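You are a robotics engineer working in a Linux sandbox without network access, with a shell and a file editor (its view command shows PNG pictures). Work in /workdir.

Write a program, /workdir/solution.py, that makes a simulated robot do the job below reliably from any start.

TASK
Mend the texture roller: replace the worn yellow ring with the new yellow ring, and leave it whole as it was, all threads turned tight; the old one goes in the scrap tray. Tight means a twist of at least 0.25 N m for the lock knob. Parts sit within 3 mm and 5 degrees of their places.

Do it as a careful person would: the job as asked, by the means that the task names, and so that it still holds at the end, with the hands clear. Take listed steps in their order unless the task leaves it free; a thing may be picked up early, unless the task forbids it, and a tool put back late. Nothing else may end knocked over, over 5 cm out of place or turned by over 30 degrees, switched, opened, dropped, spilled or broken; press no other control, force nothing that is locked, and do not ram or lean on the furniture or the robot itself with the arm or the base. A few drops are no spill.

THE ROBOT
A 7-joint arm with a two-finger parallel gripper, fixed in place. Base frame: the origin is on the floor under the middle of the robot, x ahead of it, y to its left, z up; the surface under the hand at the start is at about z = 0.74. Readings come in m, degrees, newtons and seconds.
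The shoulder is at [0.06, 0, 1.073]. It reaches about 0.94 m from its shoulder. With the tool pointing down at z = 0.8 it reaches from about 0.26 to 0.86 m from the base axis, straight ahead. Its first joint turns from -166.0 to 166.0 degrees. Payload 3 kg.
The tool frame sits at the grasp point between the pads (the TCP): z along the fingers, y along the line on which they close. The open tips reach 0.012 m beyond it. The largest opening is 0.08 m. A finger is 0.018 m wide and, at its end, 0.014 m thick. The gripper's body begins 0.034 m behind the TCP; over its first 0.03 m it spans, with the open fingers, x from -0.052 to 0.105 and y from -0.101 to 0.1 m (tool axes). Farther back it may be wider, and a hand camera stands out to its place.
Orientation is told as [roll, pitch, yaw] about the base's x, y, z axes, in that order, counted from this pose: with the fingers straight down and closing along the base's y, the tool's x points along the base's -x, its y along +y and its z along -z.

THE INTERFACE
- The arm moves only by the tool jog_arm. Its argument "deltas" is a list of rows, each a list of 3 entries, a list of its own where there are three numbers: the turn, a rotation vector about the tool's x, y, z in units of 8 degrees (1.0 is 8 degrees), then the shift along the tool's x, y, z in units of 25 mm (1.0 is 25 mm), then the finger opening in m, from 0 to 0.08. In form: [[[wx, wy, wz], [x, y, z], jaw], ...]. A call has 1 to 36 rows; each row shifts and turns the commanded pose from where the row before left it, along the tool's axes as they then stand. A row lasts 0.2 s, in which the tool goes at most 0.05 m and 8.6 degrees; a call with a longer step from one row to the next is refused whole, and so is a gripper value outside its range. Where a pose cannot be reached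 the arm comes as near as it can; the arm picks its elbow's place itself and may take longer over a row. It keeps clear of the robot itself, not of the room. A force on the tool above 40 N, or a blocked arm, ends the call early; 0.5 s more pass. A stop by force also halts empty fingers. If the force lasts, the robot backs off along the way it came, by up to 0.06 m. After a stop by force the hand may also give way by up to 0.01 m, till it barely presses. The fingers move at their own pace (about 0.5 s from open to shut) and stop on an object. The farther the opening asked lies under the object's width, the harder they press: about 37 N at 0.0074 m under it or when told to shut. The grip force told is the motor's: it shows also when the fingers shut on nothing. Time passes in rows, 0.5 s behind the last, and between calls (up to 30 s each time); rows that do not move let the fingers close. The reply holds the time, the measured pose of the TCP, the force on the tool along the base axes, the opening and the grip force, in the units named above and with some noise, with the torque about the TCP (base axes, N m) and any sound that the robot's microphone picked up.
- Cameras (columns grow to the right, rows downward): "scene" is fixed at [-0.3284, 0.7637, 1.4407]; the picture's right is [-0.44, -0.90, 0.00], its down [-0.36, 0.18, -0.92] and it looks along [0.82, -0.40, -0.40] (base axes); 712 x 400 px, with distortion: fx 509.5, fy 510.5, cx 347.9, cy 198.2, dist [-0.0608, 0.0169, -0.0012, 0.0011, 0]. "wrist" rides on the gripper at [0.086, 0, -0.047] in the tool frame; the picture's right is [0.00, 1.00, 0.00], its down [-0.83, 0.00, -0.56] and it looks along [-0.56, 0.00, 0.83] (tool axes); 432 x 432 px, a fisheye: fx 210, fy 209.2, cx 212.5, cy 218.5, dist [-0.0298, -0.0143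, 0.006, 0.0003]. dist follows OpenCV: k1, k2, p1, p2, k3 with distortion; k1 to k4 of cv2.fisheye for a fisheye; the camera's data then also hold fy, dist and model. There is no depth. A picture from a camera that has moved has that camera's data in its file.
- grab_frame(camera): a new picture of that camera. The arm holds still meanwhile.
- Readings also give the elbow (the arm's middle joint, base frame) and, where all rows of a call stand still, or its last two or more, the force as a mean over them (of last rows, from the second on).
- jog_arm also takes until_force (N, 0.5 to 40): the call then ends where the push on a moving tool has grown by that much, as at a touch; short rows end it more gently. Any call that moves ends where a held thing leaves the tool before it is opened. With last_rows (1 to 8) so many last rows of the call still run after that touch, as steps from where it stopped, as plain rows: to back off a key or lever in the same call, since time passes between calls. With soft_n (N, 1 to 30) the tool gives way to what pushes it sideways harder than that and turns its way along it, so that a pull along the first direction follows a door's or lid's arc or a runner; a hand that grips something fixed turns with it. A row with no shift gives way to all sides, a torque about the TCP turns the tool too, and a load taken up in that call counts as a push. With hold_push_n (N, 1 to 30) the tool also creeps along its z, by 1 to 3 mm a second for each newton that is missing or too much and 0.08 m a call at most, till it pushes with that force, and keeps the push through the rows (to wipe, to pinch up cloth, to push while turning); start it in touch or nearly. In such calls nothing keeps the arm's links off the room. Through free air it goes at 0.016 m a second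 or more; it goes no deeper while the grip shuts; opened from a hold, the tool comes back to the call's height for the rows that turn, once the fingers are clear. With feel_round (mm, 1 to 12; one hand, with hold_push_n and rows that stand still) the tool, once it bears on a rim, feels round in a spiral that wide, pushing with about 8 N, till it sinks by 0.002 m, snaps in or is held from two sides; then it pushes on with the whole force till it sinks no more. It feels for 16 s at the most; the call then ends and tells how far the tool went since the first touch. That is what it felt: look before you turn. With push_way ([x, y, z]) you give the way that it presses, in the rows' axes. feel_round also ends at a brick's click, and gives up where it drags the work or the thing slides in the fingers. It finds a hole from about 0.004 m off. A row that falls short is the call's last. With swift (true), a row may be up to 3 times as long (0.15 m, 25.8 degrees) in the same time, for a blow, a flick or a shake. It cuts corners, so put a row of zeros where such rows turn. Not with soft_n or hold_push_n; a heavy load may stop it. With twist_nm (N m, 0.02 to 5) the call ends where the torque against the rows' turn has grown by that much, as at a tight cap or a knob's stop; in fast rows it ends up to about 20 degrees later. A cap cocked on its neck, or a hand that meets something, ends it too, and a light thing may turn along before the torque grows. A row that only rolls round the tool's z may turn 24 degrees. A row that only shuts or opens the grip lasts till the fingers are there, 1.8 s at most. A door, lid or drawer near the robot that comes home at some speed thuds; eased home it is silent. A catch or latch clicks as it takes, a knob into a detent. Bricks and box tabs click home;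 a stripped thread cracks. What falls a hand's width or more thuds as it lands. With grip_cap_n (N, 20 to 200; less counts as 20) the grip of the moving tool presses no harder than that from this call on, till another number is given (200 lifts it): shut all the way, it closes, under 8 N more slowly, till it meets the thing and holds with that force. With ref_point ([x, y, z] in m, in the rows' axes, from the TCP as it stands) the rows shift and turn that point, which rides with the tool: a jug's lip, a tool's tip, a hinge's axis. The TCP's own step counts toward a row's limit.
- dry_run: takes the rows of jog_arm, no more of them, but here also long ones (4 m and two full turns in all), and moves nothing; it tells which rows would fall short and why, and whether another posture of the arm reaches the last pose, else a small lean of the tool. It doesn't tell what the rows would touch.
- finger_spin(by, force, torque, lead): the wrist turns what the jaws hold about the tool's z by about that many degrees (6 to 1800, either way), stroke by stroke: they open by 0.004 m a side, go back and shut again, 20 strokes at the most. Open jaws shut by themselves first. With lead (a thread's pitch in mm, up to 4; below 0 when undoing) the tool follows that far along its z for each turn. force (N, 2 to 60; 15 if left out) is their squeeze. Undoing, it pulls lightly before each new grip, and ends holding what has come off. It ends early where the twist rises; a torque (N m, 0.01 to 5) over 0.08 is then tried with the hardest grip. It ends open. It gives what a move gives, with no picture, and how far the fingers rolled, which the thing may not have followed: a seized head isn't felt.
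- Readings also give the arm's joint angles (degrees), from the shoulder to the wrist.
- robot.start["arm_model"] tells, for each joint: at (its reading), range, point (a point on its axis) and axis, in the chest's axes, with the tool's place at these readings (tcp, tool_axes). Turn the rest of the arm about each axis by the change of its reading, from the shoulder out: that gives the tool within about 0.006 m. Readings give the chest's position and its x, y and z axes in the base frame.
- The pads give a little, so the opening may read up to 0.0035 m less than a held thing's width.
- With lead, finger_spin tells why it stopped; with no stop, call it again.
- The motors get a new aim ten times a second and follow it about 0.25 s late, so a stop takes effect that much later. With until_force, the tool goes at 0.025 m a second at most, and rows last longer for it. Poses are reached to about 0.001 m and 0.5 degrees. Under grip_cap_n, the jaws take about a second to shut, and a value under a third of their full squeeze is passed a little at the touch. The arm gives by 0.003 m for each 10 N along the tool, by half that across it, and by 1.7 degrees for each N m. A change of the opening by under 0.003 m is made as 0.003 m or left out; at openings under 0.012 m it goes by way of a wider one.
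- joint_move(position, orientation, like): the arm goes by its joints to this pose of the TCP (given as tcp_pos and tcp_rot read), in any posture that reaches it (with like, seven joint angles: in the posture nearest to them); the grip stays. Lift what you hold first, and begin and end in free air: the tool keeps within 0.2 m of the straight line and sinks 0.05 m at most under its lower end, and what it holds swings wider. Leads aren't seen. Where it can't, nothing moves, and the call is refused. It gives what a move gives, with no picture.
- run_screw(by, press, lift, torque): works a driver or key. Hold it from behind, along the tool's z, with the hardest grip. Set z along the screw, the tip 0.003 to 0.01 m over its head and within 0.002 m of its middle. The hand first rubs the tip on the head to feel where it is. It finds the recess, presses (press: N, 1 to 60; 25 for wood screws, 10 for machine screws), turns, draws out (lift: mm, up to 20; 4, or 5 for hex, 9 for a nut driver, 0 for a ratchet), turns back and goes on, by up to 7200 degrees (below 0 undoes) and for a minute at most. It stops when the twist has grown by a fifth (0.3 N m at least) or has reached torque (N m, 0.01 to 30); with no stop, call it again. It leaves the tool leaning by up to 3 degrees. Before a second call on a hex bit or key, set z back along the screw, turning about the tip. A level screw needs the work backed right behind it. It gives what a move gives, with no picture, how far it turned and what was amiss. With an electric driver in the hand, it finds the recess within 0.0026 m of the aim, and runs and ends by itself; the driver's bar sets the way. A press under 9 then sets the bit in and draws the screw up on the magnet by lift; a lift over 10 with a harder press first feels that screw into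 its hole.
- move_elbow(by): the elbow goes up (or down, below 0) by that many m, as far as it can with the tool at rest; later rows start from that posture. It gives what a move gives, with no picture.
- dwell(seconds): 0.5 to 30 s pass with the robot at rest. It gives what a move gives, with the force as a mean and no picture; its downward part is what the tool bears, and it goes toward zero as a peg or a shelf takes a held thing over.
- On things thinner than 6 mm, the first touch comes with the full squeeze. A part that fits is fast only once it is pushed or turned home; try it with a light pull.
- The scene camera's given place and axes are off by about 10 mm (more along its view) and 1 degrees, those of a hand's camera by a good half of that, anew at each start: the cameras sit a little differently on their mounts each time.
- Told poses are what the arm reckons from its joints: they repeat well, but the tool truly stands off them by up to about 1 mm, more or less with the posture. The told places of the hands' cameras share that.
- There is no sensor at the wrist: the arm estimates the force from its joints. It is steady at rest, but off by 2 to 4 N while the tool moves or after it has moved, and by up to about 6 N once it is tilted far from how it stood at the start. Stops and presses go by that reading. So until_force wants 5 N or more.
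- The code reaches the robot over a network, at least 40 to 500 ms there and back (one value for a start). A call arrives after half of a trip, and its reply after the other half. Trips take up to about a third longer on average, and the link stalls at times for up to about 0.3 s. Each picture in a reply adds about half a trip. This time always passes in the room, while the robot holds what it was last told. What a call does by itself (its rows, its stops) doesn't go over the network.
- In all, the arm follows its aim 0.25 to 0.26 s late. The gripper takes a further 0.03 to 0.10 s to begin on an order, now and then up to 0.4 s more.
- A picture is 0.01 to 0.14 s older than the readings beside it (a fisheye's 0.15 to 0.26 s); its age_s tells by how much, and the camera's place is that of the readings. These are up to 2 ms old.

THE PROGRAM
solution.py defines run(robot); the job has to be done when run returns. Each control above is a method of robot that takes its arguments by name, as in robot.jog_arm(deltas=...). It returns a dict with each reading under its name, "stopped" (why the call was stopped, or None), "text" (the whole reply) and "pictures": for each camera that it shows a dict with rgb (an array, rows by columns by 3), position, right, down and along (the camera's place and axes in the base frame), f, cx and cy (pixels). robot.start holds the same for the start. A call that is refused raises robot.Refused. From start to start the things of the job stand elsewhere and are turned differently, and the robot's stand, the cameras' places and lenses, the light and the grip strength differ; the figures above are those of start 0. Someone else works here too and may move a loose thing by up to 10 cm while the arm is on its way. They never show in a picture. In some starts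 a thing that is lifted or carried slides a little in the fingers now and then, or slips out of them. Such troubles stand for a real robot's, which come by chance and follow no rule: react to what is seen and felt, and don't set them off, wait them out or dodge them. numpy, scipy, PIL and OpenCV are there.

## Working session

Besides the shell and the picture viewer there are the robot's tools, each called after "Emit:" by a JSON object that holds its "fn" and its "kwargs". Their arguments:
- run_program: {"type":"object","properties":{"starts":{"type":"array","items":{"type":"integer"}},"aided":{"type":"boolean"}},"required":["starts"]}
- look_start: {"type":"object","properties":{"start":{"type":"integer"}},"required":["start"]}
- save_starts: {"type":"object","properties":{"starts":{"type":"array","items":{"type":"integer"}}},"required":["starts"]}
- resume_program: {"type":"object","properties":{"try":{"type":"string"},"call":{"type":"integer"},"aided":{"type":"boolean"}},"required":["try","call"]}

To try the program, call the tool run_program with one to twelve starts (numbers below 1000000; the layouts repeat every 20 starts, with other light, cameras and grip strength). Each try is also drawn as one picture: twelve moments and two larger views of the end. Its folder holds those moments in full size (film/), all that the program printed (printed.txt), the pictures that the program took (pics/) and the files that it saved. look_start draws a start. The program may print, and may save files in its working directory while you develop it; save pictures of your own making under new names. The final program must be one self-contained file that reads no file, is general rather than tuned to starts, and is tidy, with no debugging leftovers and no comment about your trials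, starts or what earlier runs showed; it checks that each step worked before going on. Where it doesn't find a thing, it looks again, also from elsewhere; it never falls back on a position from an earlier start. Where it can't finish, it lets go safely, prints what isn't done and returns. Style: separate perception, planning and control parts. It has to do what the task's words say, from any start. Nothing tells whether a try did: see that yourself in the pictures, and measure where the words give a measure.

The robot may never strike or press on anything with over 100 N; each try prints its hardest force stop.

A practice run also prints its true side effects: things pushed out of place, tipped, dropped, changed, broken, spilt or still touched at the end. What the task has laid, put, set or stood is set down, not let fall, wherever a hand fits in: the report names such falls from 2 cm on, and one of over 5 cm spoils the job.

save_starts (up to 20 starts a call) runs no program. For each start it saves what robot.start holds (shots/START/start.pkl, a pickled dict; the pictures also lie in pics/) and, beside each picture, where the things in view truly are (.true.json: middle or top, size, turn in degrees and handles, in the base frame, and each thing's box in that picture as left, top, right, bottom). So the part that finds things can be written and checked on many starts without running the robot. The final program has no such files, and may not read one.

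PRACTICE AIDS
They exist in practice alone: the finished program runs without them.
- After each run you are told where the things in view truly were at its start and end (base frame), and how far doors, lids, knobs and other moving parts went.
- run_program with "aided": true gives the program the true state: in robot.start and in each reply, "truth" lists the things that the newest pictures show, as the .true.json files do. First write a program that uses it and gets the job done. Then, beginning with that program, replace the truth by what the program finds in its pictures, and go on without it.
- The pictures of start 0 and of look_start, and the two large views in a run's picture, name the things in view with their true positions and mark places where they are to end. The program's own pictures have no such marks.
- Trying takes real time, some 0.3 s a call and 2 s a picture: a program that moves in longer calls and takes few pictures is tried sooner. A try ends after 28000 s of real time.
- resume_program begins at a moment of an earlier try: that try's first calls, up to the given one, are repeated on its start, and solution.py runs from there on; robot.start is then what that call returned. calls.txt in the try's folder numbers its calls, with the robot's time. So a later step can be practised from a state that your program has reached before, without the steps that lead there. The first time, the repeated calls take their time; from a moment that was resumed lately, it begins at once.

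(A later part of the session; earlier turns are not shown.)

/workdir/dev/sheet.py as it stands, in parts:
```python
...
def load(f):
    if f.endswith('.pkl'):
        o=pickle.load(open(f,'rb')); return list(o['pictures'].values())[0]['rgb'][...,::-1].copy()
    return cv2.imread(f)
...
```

View /workdir/view/z.png

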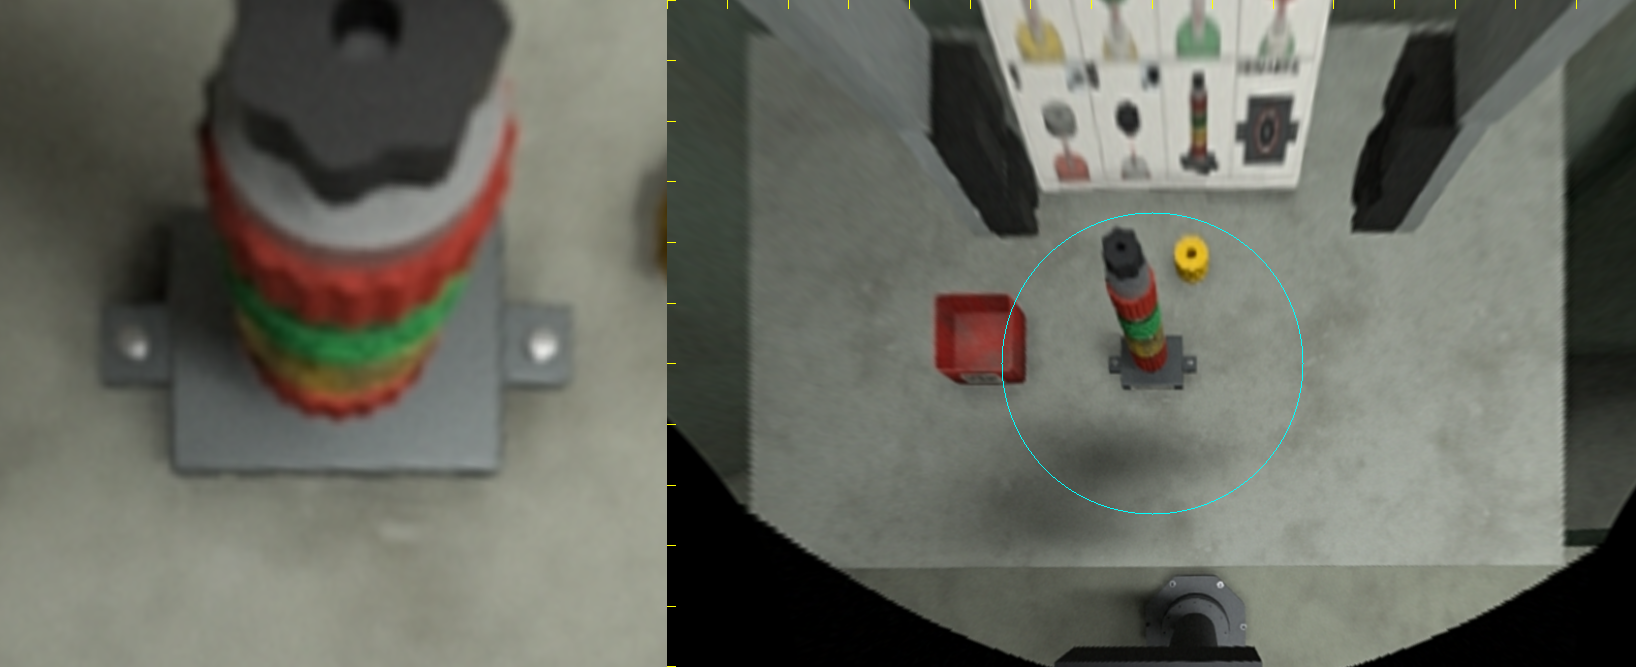

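```bash
cd /workdir && ls -la . dev runs && cat dev/base.py dev/cam.py dev/model.py
```

```text
.:
total 44
drwxr-xr-x  8 agent agent 4096 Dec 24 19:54 .
drwxr-xr-x 22 root  root  4096 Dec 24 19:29 ..
drwxr-xr-x  2 agent agent 4096 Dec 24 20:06 dev
drwxr-xr-x  2 agent agent 4096 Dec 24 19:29 pics
drwxr-xr-x  6 agent agent 4096 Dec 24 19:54 runs
drwxr-xr-x 22 agent agent 4096 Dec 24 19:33 shots
-rw-r--r--  1 agent agent 9636 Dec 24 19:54 solution.py
drwxr-xr-x  3 agent agent 4096 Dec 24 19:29 start0
drwxr-xr-x  2 agent agent 4096 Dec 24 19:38 view

dev:
total 52
drwxr-xr-x 2 agent agent 4096 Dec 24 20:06 .
drwxr-xr-x 8 agent agent 4096 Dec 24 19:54 ..
-rw-r--r-- 1 agent agent 2537 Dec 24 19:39 base.py
-rw-r--r-- 1 agent agent  938 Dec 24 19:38 cam.py
-rw-r--r-- 1 agent agent  926 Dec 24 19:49 kin.py
-rw-r--r-- 1 agent agent 4423 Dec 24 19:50 model.py
-rw-r--r-- 1 agent agent 1103 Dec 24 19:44 sheet.py
-rw-r--r-- 1 agent agent 1092 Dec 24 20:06 t_ortho.py
-rw-r--r-- 1 agent agent 1325 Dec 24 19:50 t_ov.py
-rw-r--r-- 1 agent agent  914 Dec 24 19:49 t_pinv.py
-rw-r--r-- 1 agent agent 2705 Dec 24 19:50 t_search.py
-rw-r--r-- 1 agent agent 2092 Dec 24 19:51 t_search2.py

runs:
total 24
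drwxr-xr-x 6 agent agent 4096 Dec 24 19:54 .
drwxr-xr-x 8 agent agent 4096 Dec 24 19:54 ..
drwxr-xr-x 4 agent agent 4096 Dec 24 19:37 002_start9
drwxr-xr-x 4 agent agent 4096 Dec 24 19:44 003_start9
drwxr-xr-x 3 agent agent 4096 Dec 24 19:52 004_start13
drwxr-xr-x 4 agent agent 4096 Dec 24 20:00 005_start9
import numpy as np, cv2, pickle
from scipy.spatial.transform import Rotation as Rot
R0 = np.diag([-1.0, 1.0, -1.0])
def rot_of(rpy): return Rot.from_euler('xyz', rpy, degrees=True).as_matrix() @ R0
def rpy_of(R): return Rot.from_matrix(R @ R0.T).as_euler('xyz', degrees=True)
def Rz(d): return Rot.from_euler('z', d, degrees=True).as_matrix()
def Ry(d): return Rot.from_euler('y', d, degrees=True).as_matrix()
def tool(yaw, lean):
    # lean>0: fingers point toward heading `yaw`, camera side down
    return Rz(yaw) @ Ry(-lean) @ R0
class Arm:
    def __init__(s, robot):
        s.r = robot; s.last = robot.start; s.jaw = 0.08; s.n = 0
    @property
    def p(s): return np.array(s.last['tcp_pos'], float)
    @property
    def R(s): return rot_of(s.last['tcp_rot'])
    def call(s, name, **k):
        out = getattr(s.r, name)(**k)
        if 'tcp_pos' in out: s.last = out
        return out
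    def rows(s, p, R, step=0.03, turn=6.0, jaw=None):
        p0, Ra = s.p, s.R
        rv = Rot.from_matrix(Ra.T @ R).as_rotvec()
        n = int(max(1, np.ceil(np.linalg.norm(p - p0) / step), np.ceil(np.degrees(np.linalg.norm(rv)) / turn)))
        rows = []
        for i in range(n):
            Ri = Ra @ Rot.from_rotvec(rv * i / n).as_matrix()
            rows.append([list(np.degrees(rv) / n / 8), list(Ri.T @ (p - p0) / n / 0.025), s.jaw if jaw is None else jaw])
        return rows
    def go(s, p, R=None, step=0.03, turn=6.0, **k):
        p = np.array(p, float); R = s.R if R is None else R
        rows = s.rows(p, R, step, turn)
        for i in range(0, len(rows), 36):
            out = s.call('jog_arm', deltas=rows[i:i+36], **k)
            if out['stopped']: break
        print('go', np.round(p,4), '->', out['tcp_pos'], out['tcp_rot'], 'err %.1fmm %.2fdeg' % (1e3*np.linalg.norm(s.p-p), np.degrees(Rot.from_matrix(s.R.T@R).magnitude())), 'F', out['ft_force'], 'q', out['joint angles'], out['stopped'])
        return out
    def grip(s, w, **k):
        s.jaw = w
        out = s.call('jog_arm', deltas=[[[0,0,0],[0,0,0],w]], **k)
        print('grip', w, out['width'], out['finger_force'], out['ft_force'], out['tcp_pos'], out['stopped'])
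        return out
    def snap(s, cam='wrist', tag=''):
        out = s.call('grab_frame', camera=cam)
        s.n += 1; out = dict(out); out['state'] = {k: v for k, v in s.last.items() if k != 'pictures'}
        pickle.dump(out, open('snap_%03d_%s%s.pkl' % (s.n, cam, tag), 'wb'))
        return out
def thing(o, name):
    return [t for t in o['truth'] if t['name'] == name]
import numpy as np, cv2
def project(c, P):
    P=np.atleast_2d(P)-np.array(c['position'])
    x=P@np.array(c['right']); y=P@np.array(c['down']); z=P@np.array(c['along'])
    d=c['dist']
    if c['model']=='fisheye':
        r=np.hypot(x,y); t=np.arctan2(r,z); t2=t*t
        s=t*(1+t2*(d[0]+t2*(d[1]+t2*(d[2]+t2*d[3]))))/np.maximum(r,1e-12)
        u,v=x*s,y*s
    else:
        a,b=x/z,y/z; r2=a*a+b*b; k=1+r2*(d[0]+r2*(d[1]+r2*d[4]))
        u=a*k+2*d[2]*a*b+d[3]*(r2+2*a*a); v=b*k+d[2]*(r2+2*b*b)+2*d[3]*a*b
    return np.stack([c['f']*u+c['cx'],c['fy']*v+c['cy']],-1)
def rectify(c, origin, ex, ey, xr, yr, res):
    xs=np.arange(xr[0],xr[1],res); ys=np.arange(yr[0],yr[1],res)
    X,Y=np.meshgrid(xs,ys)
    P=np.array(origin)+X.reshape(-1,1)*np.array(ex)+Y.reshape(-1,1)*np.array(ey)
    uv=project(c,P).astype(np.float32).reshape(*X.shape,2)
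    return cv2.remap(np.ascontiguousarray(c['rgb']),uv[...,0],uv[...,1],cv2.INTER_CUBIC)
import numpy as np
from scipy.spatial.transform import Rotation as Rot
def unit(v):
    v = np.asarray(v, float)
    return v / np.linalg.norm(v, axis=-1, keepdims=True)

def chain(a, b, radius, n):
    return np.c_[np.linspace(a, b, n), np.full(n, radius)]

def prism(outline, half_y, step=0.012):
    """Surface points of an x-z outline that is drawn out along y."""
    outline = np.array(outline, float)
    rim = np.vstack([np.linspace(a, b, int(np.linalg.norm(b - a) / step) + 1, endpoint=False)
                     for a, b in zip(outline, np.roll(outline, -1, 0))])
    inner = (rim + rim.mean(0)) / 2
    pts = [(x, y, z, 0) for y in np.linspace(-half_y, half_y, int(2 * half_y / step) + 2) for x, z in rim]
    return np.array(pts + [(x, y, z, 0) for y in (-half_y, half_y) for x, z in inner[::2]])

HAND = np.vstack([
    prism([(-.018, -.035), (.018, -.035), (.031, -.085), (.029, -.104), (-.029, -.104), (-.031, -.085)], .102, 0.017),
    prism([(-.052, -.042), (-.029, -.042), (-.029, -.085), (-.052, -.085)], .022, 0.022),
    prism([(.108, -.065), (.083, -.084), (.071, -.064), (.095, -.044)], .016, 0.017),
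    chain((.03, 0, -.09), (.08, 0, -.072), .007, 5),
    chain((0, 0, -.125), (0, 0, -.16), .046, 2),
    chain((-.013, -.068, -.122), (.013, -.068, -.122), .024, 2),
    chain((0, .05, -.113), (0, .092, -.113), .018, 3)])
WRIST = np.vstack([   # x from the wrist centre to the last axis, y along the sixth axis, z along the tool
    chain((.088, 0, .03), (.088, 0, -.04), .048, 3),
    chain((0, -.01, 0), (.044, -.01, 0), .05, 2)])
FOREARM = np.vstack([  # y along the sixth axis, z along the forearm, from the wrist centre
    chain((0, .03, 0), (0, .08, 0), .056, 3),
    chain((0, .09, -.05), (0, .075, -.15), .037, 4),
    chain((0, .045, -.18), (0, 0, -.23), .058, 2),
    chain((0, 0, -.28), (0, 0, -.34), .065, 2)])

class Kinematics:
    def __init__(self, start):
        m, chest = start['arm_model'], np.array(start['chest position'])
        self.at, self.limits = np.radians(m['at']), np.radians(m['range'])
        self.points, self.axes = np.array(m['point']) + chest, unit(m['axis'])
        self.tcp = np.array(m['tcp']) + chest
        self.tool = Rot.from_matrix(np.array(m['tool_axes']).T).as_matrix()
        self.cross = np.array([np.cross(np.eye(3), a) for a in self.axes])
    def forward(self, q):
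        q = np.atleast_2d(q); n = len(q)
        R, t = np.tile(np.eye(3), (n, 1, 1)), np.zeros((n, 3))
        points, axes = np.empty((n, 7, 3)), np.empty((n, 7, 3))
        for i, K in enumerate(self.cross):
            points[:, i], axes[:, i] = R @ self.points[i] + t, R @ self.axes[i]
            a = (q[:, i] - self.at[i])[:, None, None]
            R = R @ (np.eye(3) + np.sin(a) * K + (1 - np.cos(a)) * (K @ K))
            t = points[:, i] - R @ self.points[i]
        return R @ self.tcp + t, R @ self.tool, points, axes
    def solve(self, q, p, R, rounds=40, margin=0.0):
        q = np.array(np.atleast_2d(q))
        for k in range(rounds + 1):
            at, has, points, axes = self.forward(q)
            e = np.c_[p - at, Rot.from_matrix(R @ has.transpose(0, 2, 1)).as_rotvec()]
            miss = np.linalg.norm(e * [1, 1, 1, .2, .2, .2], axis=1)
            if k == rounds or miss.max() < 2e-5:
                return q, miss
            Jt = np.concatenate([np.cross(axes, at[:, None] - points), axes], 2)
            dq = (Jt @ np.linalg.solve(Jt.transpose(0, 2, 1) @ Jt + 1e-5 * np.eye(6), e[..., None]))[..., 0]
            dq /= np.maximum(1, np.abs(dq).max(1, keepdims=True) / 0.3)
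            q = np.clip(q + dq, self.limits[:, 0] + margin, self.limits[:, 1] - margin)
    def body(self, q, jaw=0.08):
        p, R, points, axes = self.forward(q)
        centre, six = points[:, 5], axes[:, 5]
        wrist = np.stack([np.cross(axes[:, 6], six), six, axes[:, 6]], 2)
        fore = np.stack([np.cross(six, axes[:, 4]), six, axes[:, 4]], 2)
        fingers = np.vstack([chain((0, s * (jaw / 2 + .007), .003), (0, s * (jaw / 2 + .016), -.028), .011, 3) for s in (-1, 1)])
        parts = [(p, R, fingers), (p, R, HAND), (centre, wrist, WRIST), (centre, fore, FOREARM),
                 (points[:, 3], np.stack([axes[:, 3]] * 3, 2), chain((-.055, 0, 0), (.055, 0, 0), .07, 2))]
        return (np.concatenate([o[:, None] + s[:, :3] @ F.transpose(0, 2, 1) for o, F, s in parts], 1),
                np.concatenate([s[:, 3] for _, _, s in parts]))
```

View /workdir/start0/pics/000_scene.png

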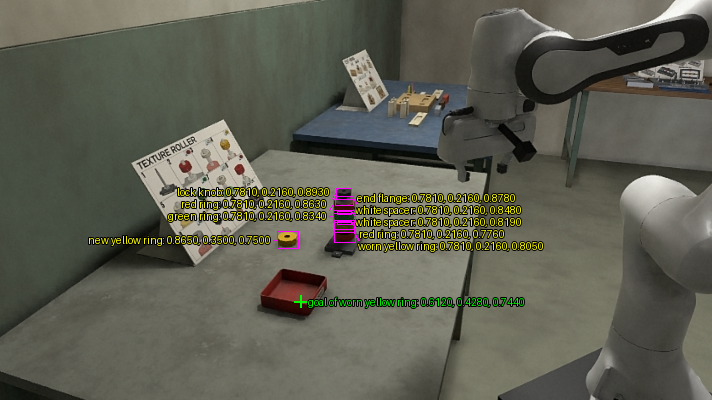

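View /workdir/start0/pics/000_wrist.png

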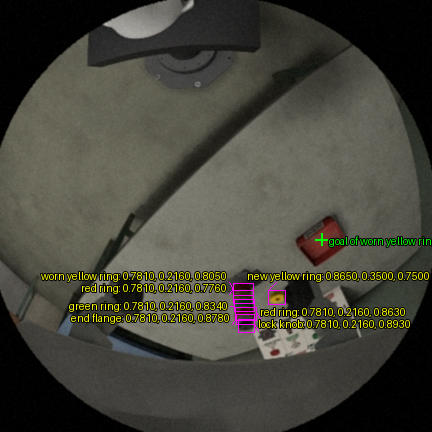

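```bash
cd /workdir && cat dev/t_search.py dev/sheet.py && cat solution.py | sed -n 50,200p && python3 - <<'E'
import cv2, numpy as np
ims=[cv2.resize(cv2.imread(f'shots/{i}/pics/000_scene.png'),None,fx=.55,fy=.55,interpolation=cv2.INTER_AREA) for i in range(20)]
print({im.shape for im in ims})
for i,im in enumerate(ims): cv2.putText(im,str(i),(5,20),0,.7,(0,255,255),2)
cv2.imwrite('view/z.png',np.vstack([np.hstack(ims[r*4:r*4+4]) for r in range(5)]))
E
```

```text
import sys,json,time; sys.path.insert(0,'dev')
from cam import *; from base import *; from model import *
np.set_printoptions(precision=3,suppress=True,linewidth=200)
T=0.74
def hand(heading,lean):  # fingers point toward heading, camera on upper side if lean>0
    return Rz(heading)@Ry(-lean)@np.diag([1.,-1,-1])
def cyl(P,c,r,top): return np.hypot(np.maximum(np.hypot(P[...,0]-c[0],P[...,1]-c[1])-r,0),np.maximum(P[...,2]-top,0))
def box(P,c,F,half): return np.linalg.norm(np.maximum(np.abs((P-c)@F)-half,0),axis=-1)
def layout(i):
    t={}
    for cam in('scene','wrist'):
        for x in json.load(open(f'shots/{i}/pics/000_{cam}.true.json'))['things']: t.setdefault(x['name'],x)
    return t
def clear(k,q,roller,yaw,tray,full,jaw=0.07):
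    P,r=k.body(q,jaw); F=Rz(yaw)
    d=[cyl(P,roller,0.028,0.873 if full else 0.795),cyl(P,roller,0.022 if full else 0.008,0.903 if full else 0.895),
       box(P,np.r_[roller[:2],T],F,[0.055,0.04,0.016]),box(P,np.r_[roller[:2],T],F,[0.08,0.015,0.012]),box(P,np.r_[tray[:2],T],F,[0.06,0.06,0.034])]
    Fc=Rz(yaw-10)@Rot.from_euler('x',-27,degrees=True).as_matrix()
    c=np.r_[roller[:2],T]+F@[-0.05,0.205,0]+Fc@[0,0,0.1485]
    d.append(box(P,c,Fc,[0.21,0.002,0.1485]))
    d=(np.min(d,0)-r).min(1)
    tb=(P[...,2]-T-r)[:,6:].min(1)
    return d,tb
if __name__=='__main__':
  for i in range(20):
    st=pickle.load(open(f'shots/{i}/start.pkl','rb')); k=Kinematics(st); t=layout(i)
    if 'new yellow ring' not in t: continue
    ring=np.array(t['new yellow ring']['centre']); roller=np.array(t['lock knob']['centre']); yaw=t['lock knob']['yaw']; tray=t['scrap tray'].get('top')
    b=np.degrees(np.arctan2(ring[1],ring[0]-0.06)); dist=np.hypot(ring[1],ring[0]-0.06)
    if dist<0.79: continue
    C=[]
    for lean in (-20,0,15,25,35,42,48):
        for dh in range(-180,180,15):
            for q3 in (-50,0,50):
                R=hand(b+dh,lean); ahead=0.003 if lean>0 else 0
                p=ring-ahead*Rz(b+dh)[:,0]; p[2]=T+0.002+0.012*np.cos(np.radians(lean))+0.009*abs(np.sin(np.radians(lean)))
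                C.append((lean,dh,q3,p,R,[b-q3*0.7,50,q3,60,0,60,(-180-dh+45)%360-45-180 if True else 0]))
    seeds=np.array([c[5] for c in C],float); seeds[:,6]=(-180-np.array([c[1] for c in C])+225)%360-225
    t0=time.time()
    q,miss=k.solve(np.radians(seeds),np.array([c[3] for c in C]),np.array([c[4] for c in C]),60,0.05)
    ok=miss<3e-4
    print('start',i,'dist %.3f'%dist,'ok',ok.sum(),'t',time.time()-t0)
    for full in (True,False):
        d,tb=clear(k,q,roller,yaw,tray,full); s=np.where(ok&(tb>0.003),d,-1)
        for j in np.argsort(-s)[:3]: print('  full',full,C[j][:3],'clear %.3f table %.3f'%(d[j],tb[j]),np.degrees(q[j]).round())
import sys, cv2, numpy as np, pickle, glob
def load(f):
    if f.endswith('.pkl'):
        o=pickle.load(open(f,'rb')); return list(o['pictures'].values())[0]['rgb'][...,::-1].copy()
    return cv2.imread(f)
def sheet(files, out, cols=3, scale=1.5, crop=None):
    ims=[]
    for f in files:
        im=load(f)
        if crop: im=im[crop[1]:crop[3],crop[0]:crop[2]]
        im=cv2.resize(im,None,fx=scale,fy=scale,interpolation=cv2.INTER_CUBIC)
        if ims and im.shape!=ims[0].shape: im=cv2.resize(im,ims[0].shape[1::-1])
        cv2.putText(im,f.split('/')[-1][:22],(4,14),0,0.45,(0,255,255),1); ims.append(im)
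    while len(ims)%cols: ims.append(np.zeros_like(ims[0]))
    cv2.imwrite(out,np.vstack([np.hstack(ims[i:i+cols]) for i in range(0,len(ims),cols)]))
if __name__=='__main__':
    run=sys.argv[1]; ids=[int(x) for x in sys.argv[2].split(',')]
    crop=[int(x) for x in sys.argv[5].split(',')] if len(sys.argv)>5 else None
    sheet([(glob.glob(f'{run}/snap_{i:03d}_*.pkl') or glob.glob(f'{run}/pics/{i:03d}_*.png'))[0] for i in ids],'view/z.png',int(sys.argv[3]),float(sys.argv[4]),crop)
    return [t for t in o['truth'] if t['name'] == name]
import numpy as np
from scipy.spatial.transform import Rotation as Rot
def unit(v):
    v = np.asarray(v, float)
    return v / np.linalg.norm(v, axis=-1, keepdims=True)

def chain(a, b, radius, n):
    return np.c_[np.linspace(a, b, n), np.full(n, radius)]

def prism(outline, half_y, step=0.012):
    """Surface points of an x-z outline that is drawn out along y."""
    outline = np.array(outline, float)
    rim = np.vstack([np.linspace(a, b, int(np.linalg.norm(b - a) / step) + 1, endpoint=False)
                     for a, b in zip(outline, np.roll(outline, -1, 0))])
    inner = (rim + rim.mean(0)) / 2
    pts = [(x, y, z, 0) for y in np.linspace(-half_y, half_y, int(2 * half_y / step) + 2) for x, z in rim]
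    return np.array(pts + [(x, y, z, 0) for y in (-half_y, half_y) for x, z in inner[::2]])

HAND = np.vstack([
    prism([(-.018, -.035), (.018, -.035), (.031, -.085), (.029, -.104), (-.029, -.104), (-.031, -.085)], .102, 0.017),
    prism([(-.052, -.042), (-.029, -.042), (-.029, -.085), (-.052, -.085)], .022, 0.022),
    prism([(.108, -.065), (.083, -.084), (.071, -.064), (.095, -.044)], .016, 0.017),
    chain((.03, 0, -.09), (.08, 0, -.072), .007, 5),
    chain((0, 0, -.125), (0, 0, -.16), .046, 2),
    chain((-.013, -.068, -.122), (.013, -.068, -.122), .024, 2),
    chain((0, .05, -.113), (0, .092, -.113), .018, 3)])
WRIST = np.vstack([   # x from the wrist centre to the last axis, y along the sixth axis, z along the tool
    chain((.088, 0, .03), (.088, 0, -.04), .048, 3),
    chain((0, -.01, 0), (.044, -.01, 0), .05, 2)])
FOREARM = np.vstack([  # y along the sixth axis, z along the forearm, from the wrist centre
    chain((0, .03, 0), (0, .08, 0), .056, 3),
    chain((0, .09, -.05), (0, .075, -.15), .037, 4),
    chain((0, .045, -.18), (0, 0, -.23), .058, 2),
    chain((0, 0, -.28), (0, 0, -.34), .065, 2)])

class Kinematics:
    def __init__(self, start):
        m, chest = start['arm_model'], np.array(start['chest position'])
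        self.at, self.limits = np.radians(m['at']), np.radians(m['range'])
        self.points, self.axes = np.array(m['point']) + chest, unit(m['axis'])
        self.tcp = np.array(m['tcp']) + chest
        self.tool = Rot.from_matrix(np.array(m['tool_axes']).T).as_matrix()
        self.cross = np.array([np.cross(np.eye(3), a) for a in self.axes])
    def forward(self, q):
        q = np.atleast_2d(q); n = len(q)
        R, t = np.tile(np.eye(3), (n, 1, 1)), np.zeros((n, 3))
        points, axes = np.empty((n, 7, 3)), np.empty((n, 7, 3))
        for i, K in enumerate(self.cross):
            points[:, i], axes[:, i] = R @ self.points[i] + t, R @ self.axes[i]
            a = (q[:, i] - self.at[i])[:, None, None]
            R = R @ (np.eye(3) + np.sin(a) * K + (1 - np.cos(a)) * (K @ K))
            t = points[:, i] - R @ self.points[i]
        return R @ self.tcp + t, R @ self.tool, points, axes
    def solve(self, q, p, R, rounds=40, margin=0.0):
        q = np.array(np.atleast_2d(q))
        for k in range(rounds + 1):
            at, has, points, axes = self.forward(q)
            e = np.c_[p - at, Rot.from_matrix(R @ has.transpose(0, 2, 1)).as_rotvec()]
            miss = np.linalg.norm(e * [1, 1, 1, .2, .2, .2], axis=1)
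            if k == rounds or miss.max() < 2e-5:
                return q, miss
            Jt = np.concatenate([np.cross(axes, at[:, None] - points), axes], 2)
            dq = (Jt @ np.linalg.solve(Jt.transpose(0, 2, 1) @ Jt + 1e-5 * np.eye(6), e[..., None]))[..., 0]
            dq /= np.maximum(1, np.abs(dq).max(1, keepdims=True) / 0.3)
            q = np.clip(q + dq, self.limits[:, 0] + margin, self.limits[:, 1] - margin)
    def body(self, q, jaw=0.08):
        p, R, points, axes = self.forward(q)
        centre, six = points[:, 5], axes[:, 5]
        wrist = np.stack([np.cross(axes[:, 6], six), six, axes[:, 6]], 2)
        fore = np.stack([np.cross(six, axes[:, 4]), six, axes[:, 4]], 2)
        fingers = np.vstack([chain((0, s * (jaw / 2 + .007), .003), (0, s * (jaw / 2 + .016), -.028), .011, 3) for s in (-1, 1)])
        parts = [(p, R, fingers), (p, R, HAND), (centre, wrist, WRIST), (centre, fore, FOREARM),
                 (points[:, 3], np.stack([axes[:, 3]] * 3, 2), chain((-.055, 0, 0), (.055, 0, 0), .07, 2))]
        return (np.concatenate([o[:, None] + s[:, :3] @ F.transpose(0, 2, 1) for o, F, s in parts], 1),
                np.concatenate([s[:, 3] for _, _, s in parts]))
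def short(o):
    return '; '.join(l for l in o['text'].split('\n') if not l.startswith(('chest','elbow','joint')))
def show(o, *names):
    print('   ', [(t['name'][:6], t.get('centre'), t['yaw'], t.get('tilt')) for t in o['truth'] if 'centre' in t and (t['name'] in names)])
def hand(heading,lean): return Rz(heading)@Ry(-lean)@np.diag([1.,-1,-1])
ALL=('end flange','red ring','white spacer','green ring','worn yellow ring')
def run(robot):
    a = Arm(robot)
    a.call('dwell', seconds=0.5)
    k = np.array([0.5692, 0.4278, 0])
    H = 20; L = 46
    f = Rz(H)[:,0]; s = Rz(H)[:,1]; Z=np.array([0,0,1.])
    a.go([0.45,0.35,1.0])
    o = a.call('joint_move', position=list(k-0.003*f+0.96*Z), orientation=list(rpy_of(hand(H,L))), like=[38,20,0,110,0,0,-160]); print(short(o), o['joint angles'])
    for d in ([0,0,0],[0,0,0],[10,0,0],[-10,0,0],[10,0,0],[-10,0,0],[0.3,0,0],[0.3,0,0],[0.3,0,0],[-0.3,0,0],[-0.3,0,0],[-0.3,0,0],[0,0,10],[0,0,-10],[0,0.3,0],[0,0.3,0],[0,-0.3,0],[0,-0.3,0]):
        o = a.call('jog_arm', deltas=[[[0,0,0], list(a.R.T@np.array(d)/25), 0.08]]); print(d, o['t'], o['tcp_pos'], o['tcp_rot'], o['ft_force'])
    low = 0.012*np.cos(np.radians(L))+0.009*np.sin(np.radians(L))
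    R = hand(H,L)
    spots = [k+0.13*s-0.05*f, k+0.13*s-0.13*f, k-0.16*s-0.02*f, k-0.16*s-0.10*f, k-0.16*s-0.18*f]
    spots = [k-0.29*s+0.05*f, k-0.29*s-0.03*f, k-0.15*s-0.02*f, k-0.15*s-0.10*f, k-0.29*s-0.11*f]
    for (foot, up), spot in zip(((0.873,0.0015),(0.853,0.004),(0.844,0.0015),(0.824,0.004),(0.815,0.0015)), spots):
        g = k-0.003*f+(foot+low+up)*Z
        a.go([g[0],g[1],0.93], R); a.snap()
        a.go(g, R, step=0.005, until_force=6); a.go(g, R); a.snap()
        a.grip(0.0, grip_cap_n=40); a.snap()
        a.go([g[0],g[1],0.897+low+up+0.008], R, step=0.005, until_force=12); show(a.snap(), *ALL)
        a.go([g[0],g[1],g[2]-0.003], R, step=0.005, until_force=6)
        a.go([g[0],g[1],0.897+low+up+0.008], R, step=0.005, until_force=12)
        a.go([spot[0],spot[1],a.p[2]], R); a.go([spot[0],spot[1],0.77], R)
        a.go([spot[0],spot[1],0.745], R, step=0.002, until_force=6); a.snap()
        a.grip(0.075); a.snap(); a.go(a.p+0.02*Z, R); a.snap(); a.go([spot[0],spot[1],0.93], R); show(a.snap(), *ALL)
    g = k-0.003*f+(0.795+low+0.004)*Z
    a.go([g[0],g[1],0.93], R); a.snap()
    a.go(g, R, step=0.005, until_force=6); a.snap()
    print('probe down'); a.go(g-0.02*Z, R, step=0.002, until_force=6); a.snap(); a.go(g, R)
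    print('probe fwd'); a.go(g+0.02*f, R, step=0.002, until_force=6); a.snap(); a.go(g, R)
    print('probe back'); a.go(g-0.02*f, R, step=0.002, until_force=6); a.snap(); a.go(g, R)
    a.go([g[0],g[1],0.93], R)
{(220, 392, 3)}
```

View /workdir/view/z.png

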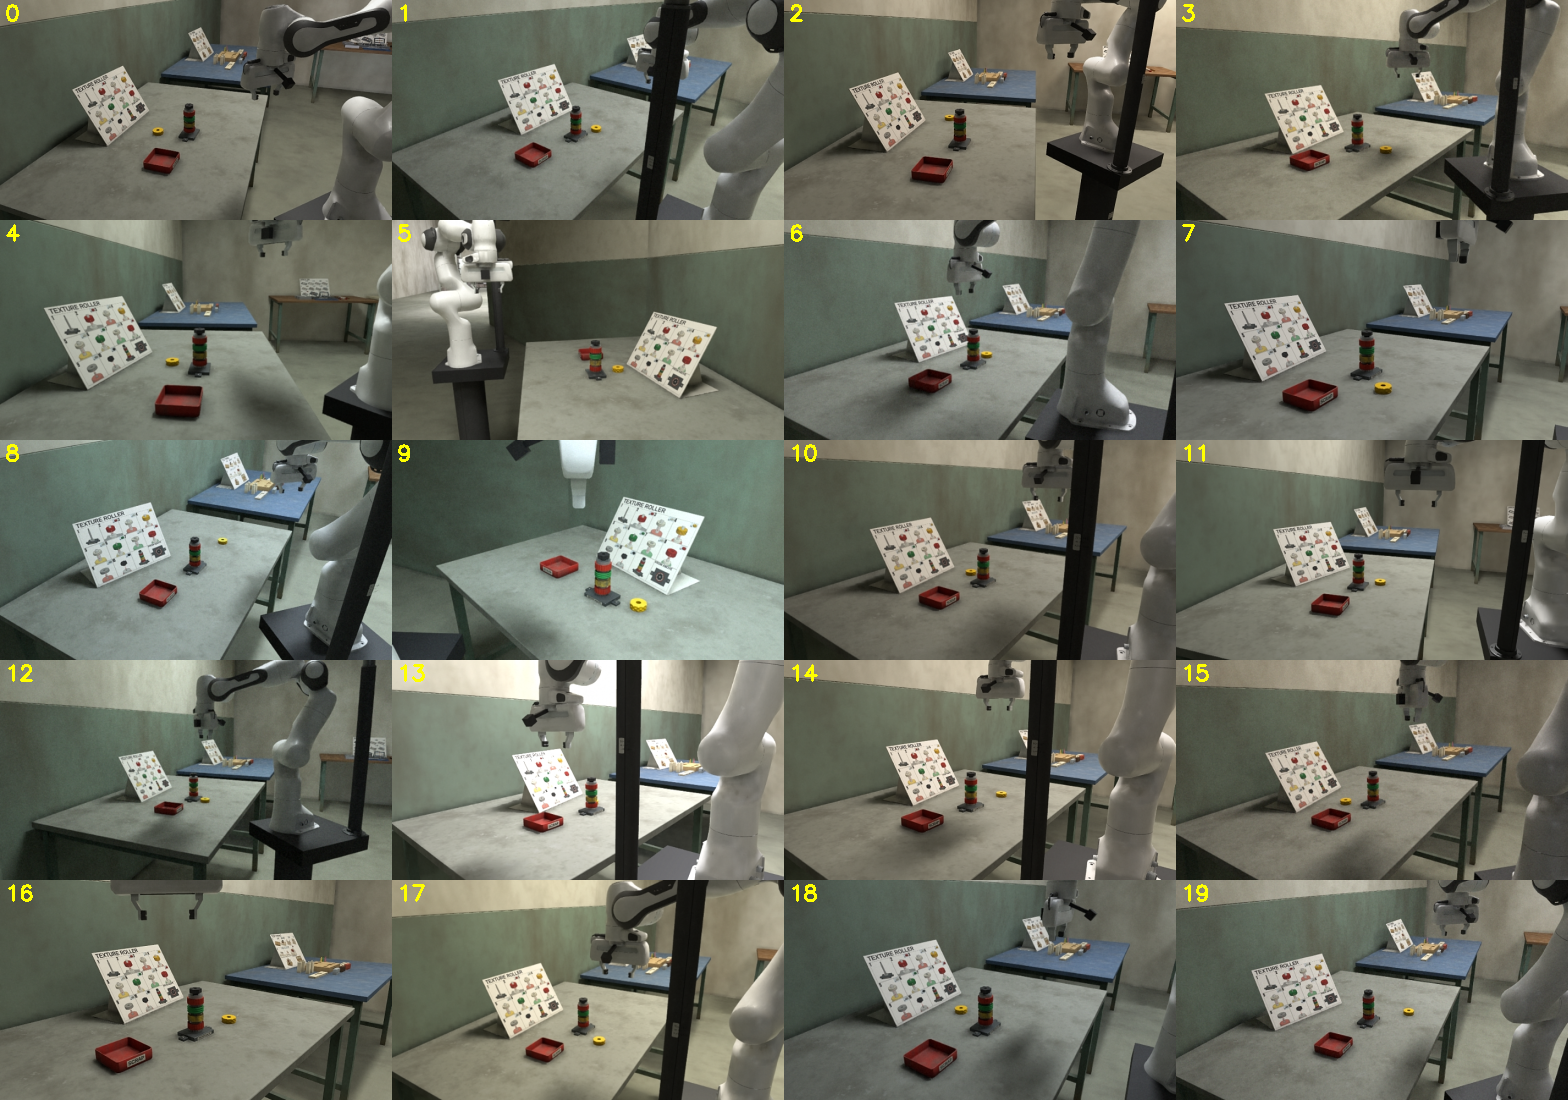

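```bash
cd /workdir && python3 dev/sheet.py runs/005_start9 1,2,3,4,5,6,7,8,9,12,17,20 4 0.95 && ls runs/003_start9/*.pkl | wc -l && python3 -c "
import pickle
o=pickle.load(open('runs/005_start9/snap_001_wrist.pkl','rb'))
print(o.keys()); print({k:v for k,v in o['pictures']['wrist'].items() if k!='rgb'}); print(o['state']['tcp_pos'],o['state']['tcp_rot']); print(o['truth'][0]); print(o['text'])
s=pickle.load(open('shots/0/start.pkl','rb')); print(s.keys()); print(s['arm_model'])
"
```

```text
24
dict_keys(['stopped', 'text', 'taken', 'truth', 'pictures', 'state'])
{'position': array([0.5904, 0.4351, 1.0247]), 'right': array([ 3.408e-01, -9.401e-01, -2.000e-04]), 'down': array([-0.9208, -0.3337, -0.202 ]), 'along': array([ 0.1899,  0.0691, -0.9794]), 'f': 210.0, 'cx': 212.5, 'cy': 218.5, 'fy': 209.2, 'dist': array([-0.0298, -0.0143,  0.006 ,  0.0003]), 'model': 'fisheye', 'age_s': 0.241}
[0.5671, 0.4266, 0.9301] [0.0, 46.1, -160.2]
{'name': 'red ring', 'centre': [0.569, 0.428, 0.776], 'size': [0.055, 0.055, 0.02], 'yaw': -45.0, 'tilt': 0, 'foot_top_z': [0.766, 0.786]}
taken
dict_keys(['stopped', 'text', 't', 'tcp_pos', 'tcp_rot', 'ft_force', 'ft_torque', 'width', 'finger_force', 'joint angles', 'elbow', 'chest position', 'chest axes', 'pictures', 'arm_model'])
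{'at': [57.3, -47.62, -29.06, 152.71, -22.09, 72.31, 43.82], 'range': [[-164.0, 164.0], [-99.0, 99.0], [-164.0, 164.0], [6.0, 174.0], [-164.0, 164.0], [-33.0, 179.0], [-209.0, 119.0]], 'point': [[0.06, 0.0, 0.0], [0.06, 0.0, 0.0], [-0.0661, -0.1964, 0.213], [-0.0061, -0.1772, 0.2663], [0.2963, 0.0697, 0.2227], [0.2963, 0.0697, 0.2227], [0.3599, 0.1307, 0.1158]], 'axis': [[0.0, 0.0, 1.0], [-0.8415, 0.5402, 0.0], [-0.399, -0.6216, 0.6741], [-0.5587, 0.7477, 0.3588], [0.688, 0.6594, -0.3031], [-0.6919, 0.722, 0.0005], [0.0003, 0.0009, -1.0]], 'slides': [False, False, False, False, False, False, False], 'tcp': [0.3599, 0.1307, 0.0158], 'tool_axes': [[-1.0, 0.0008, -0.0003], [0.0008, 1.0, 0.0009], [0.0003, 0.0009, -1.0]]}
```

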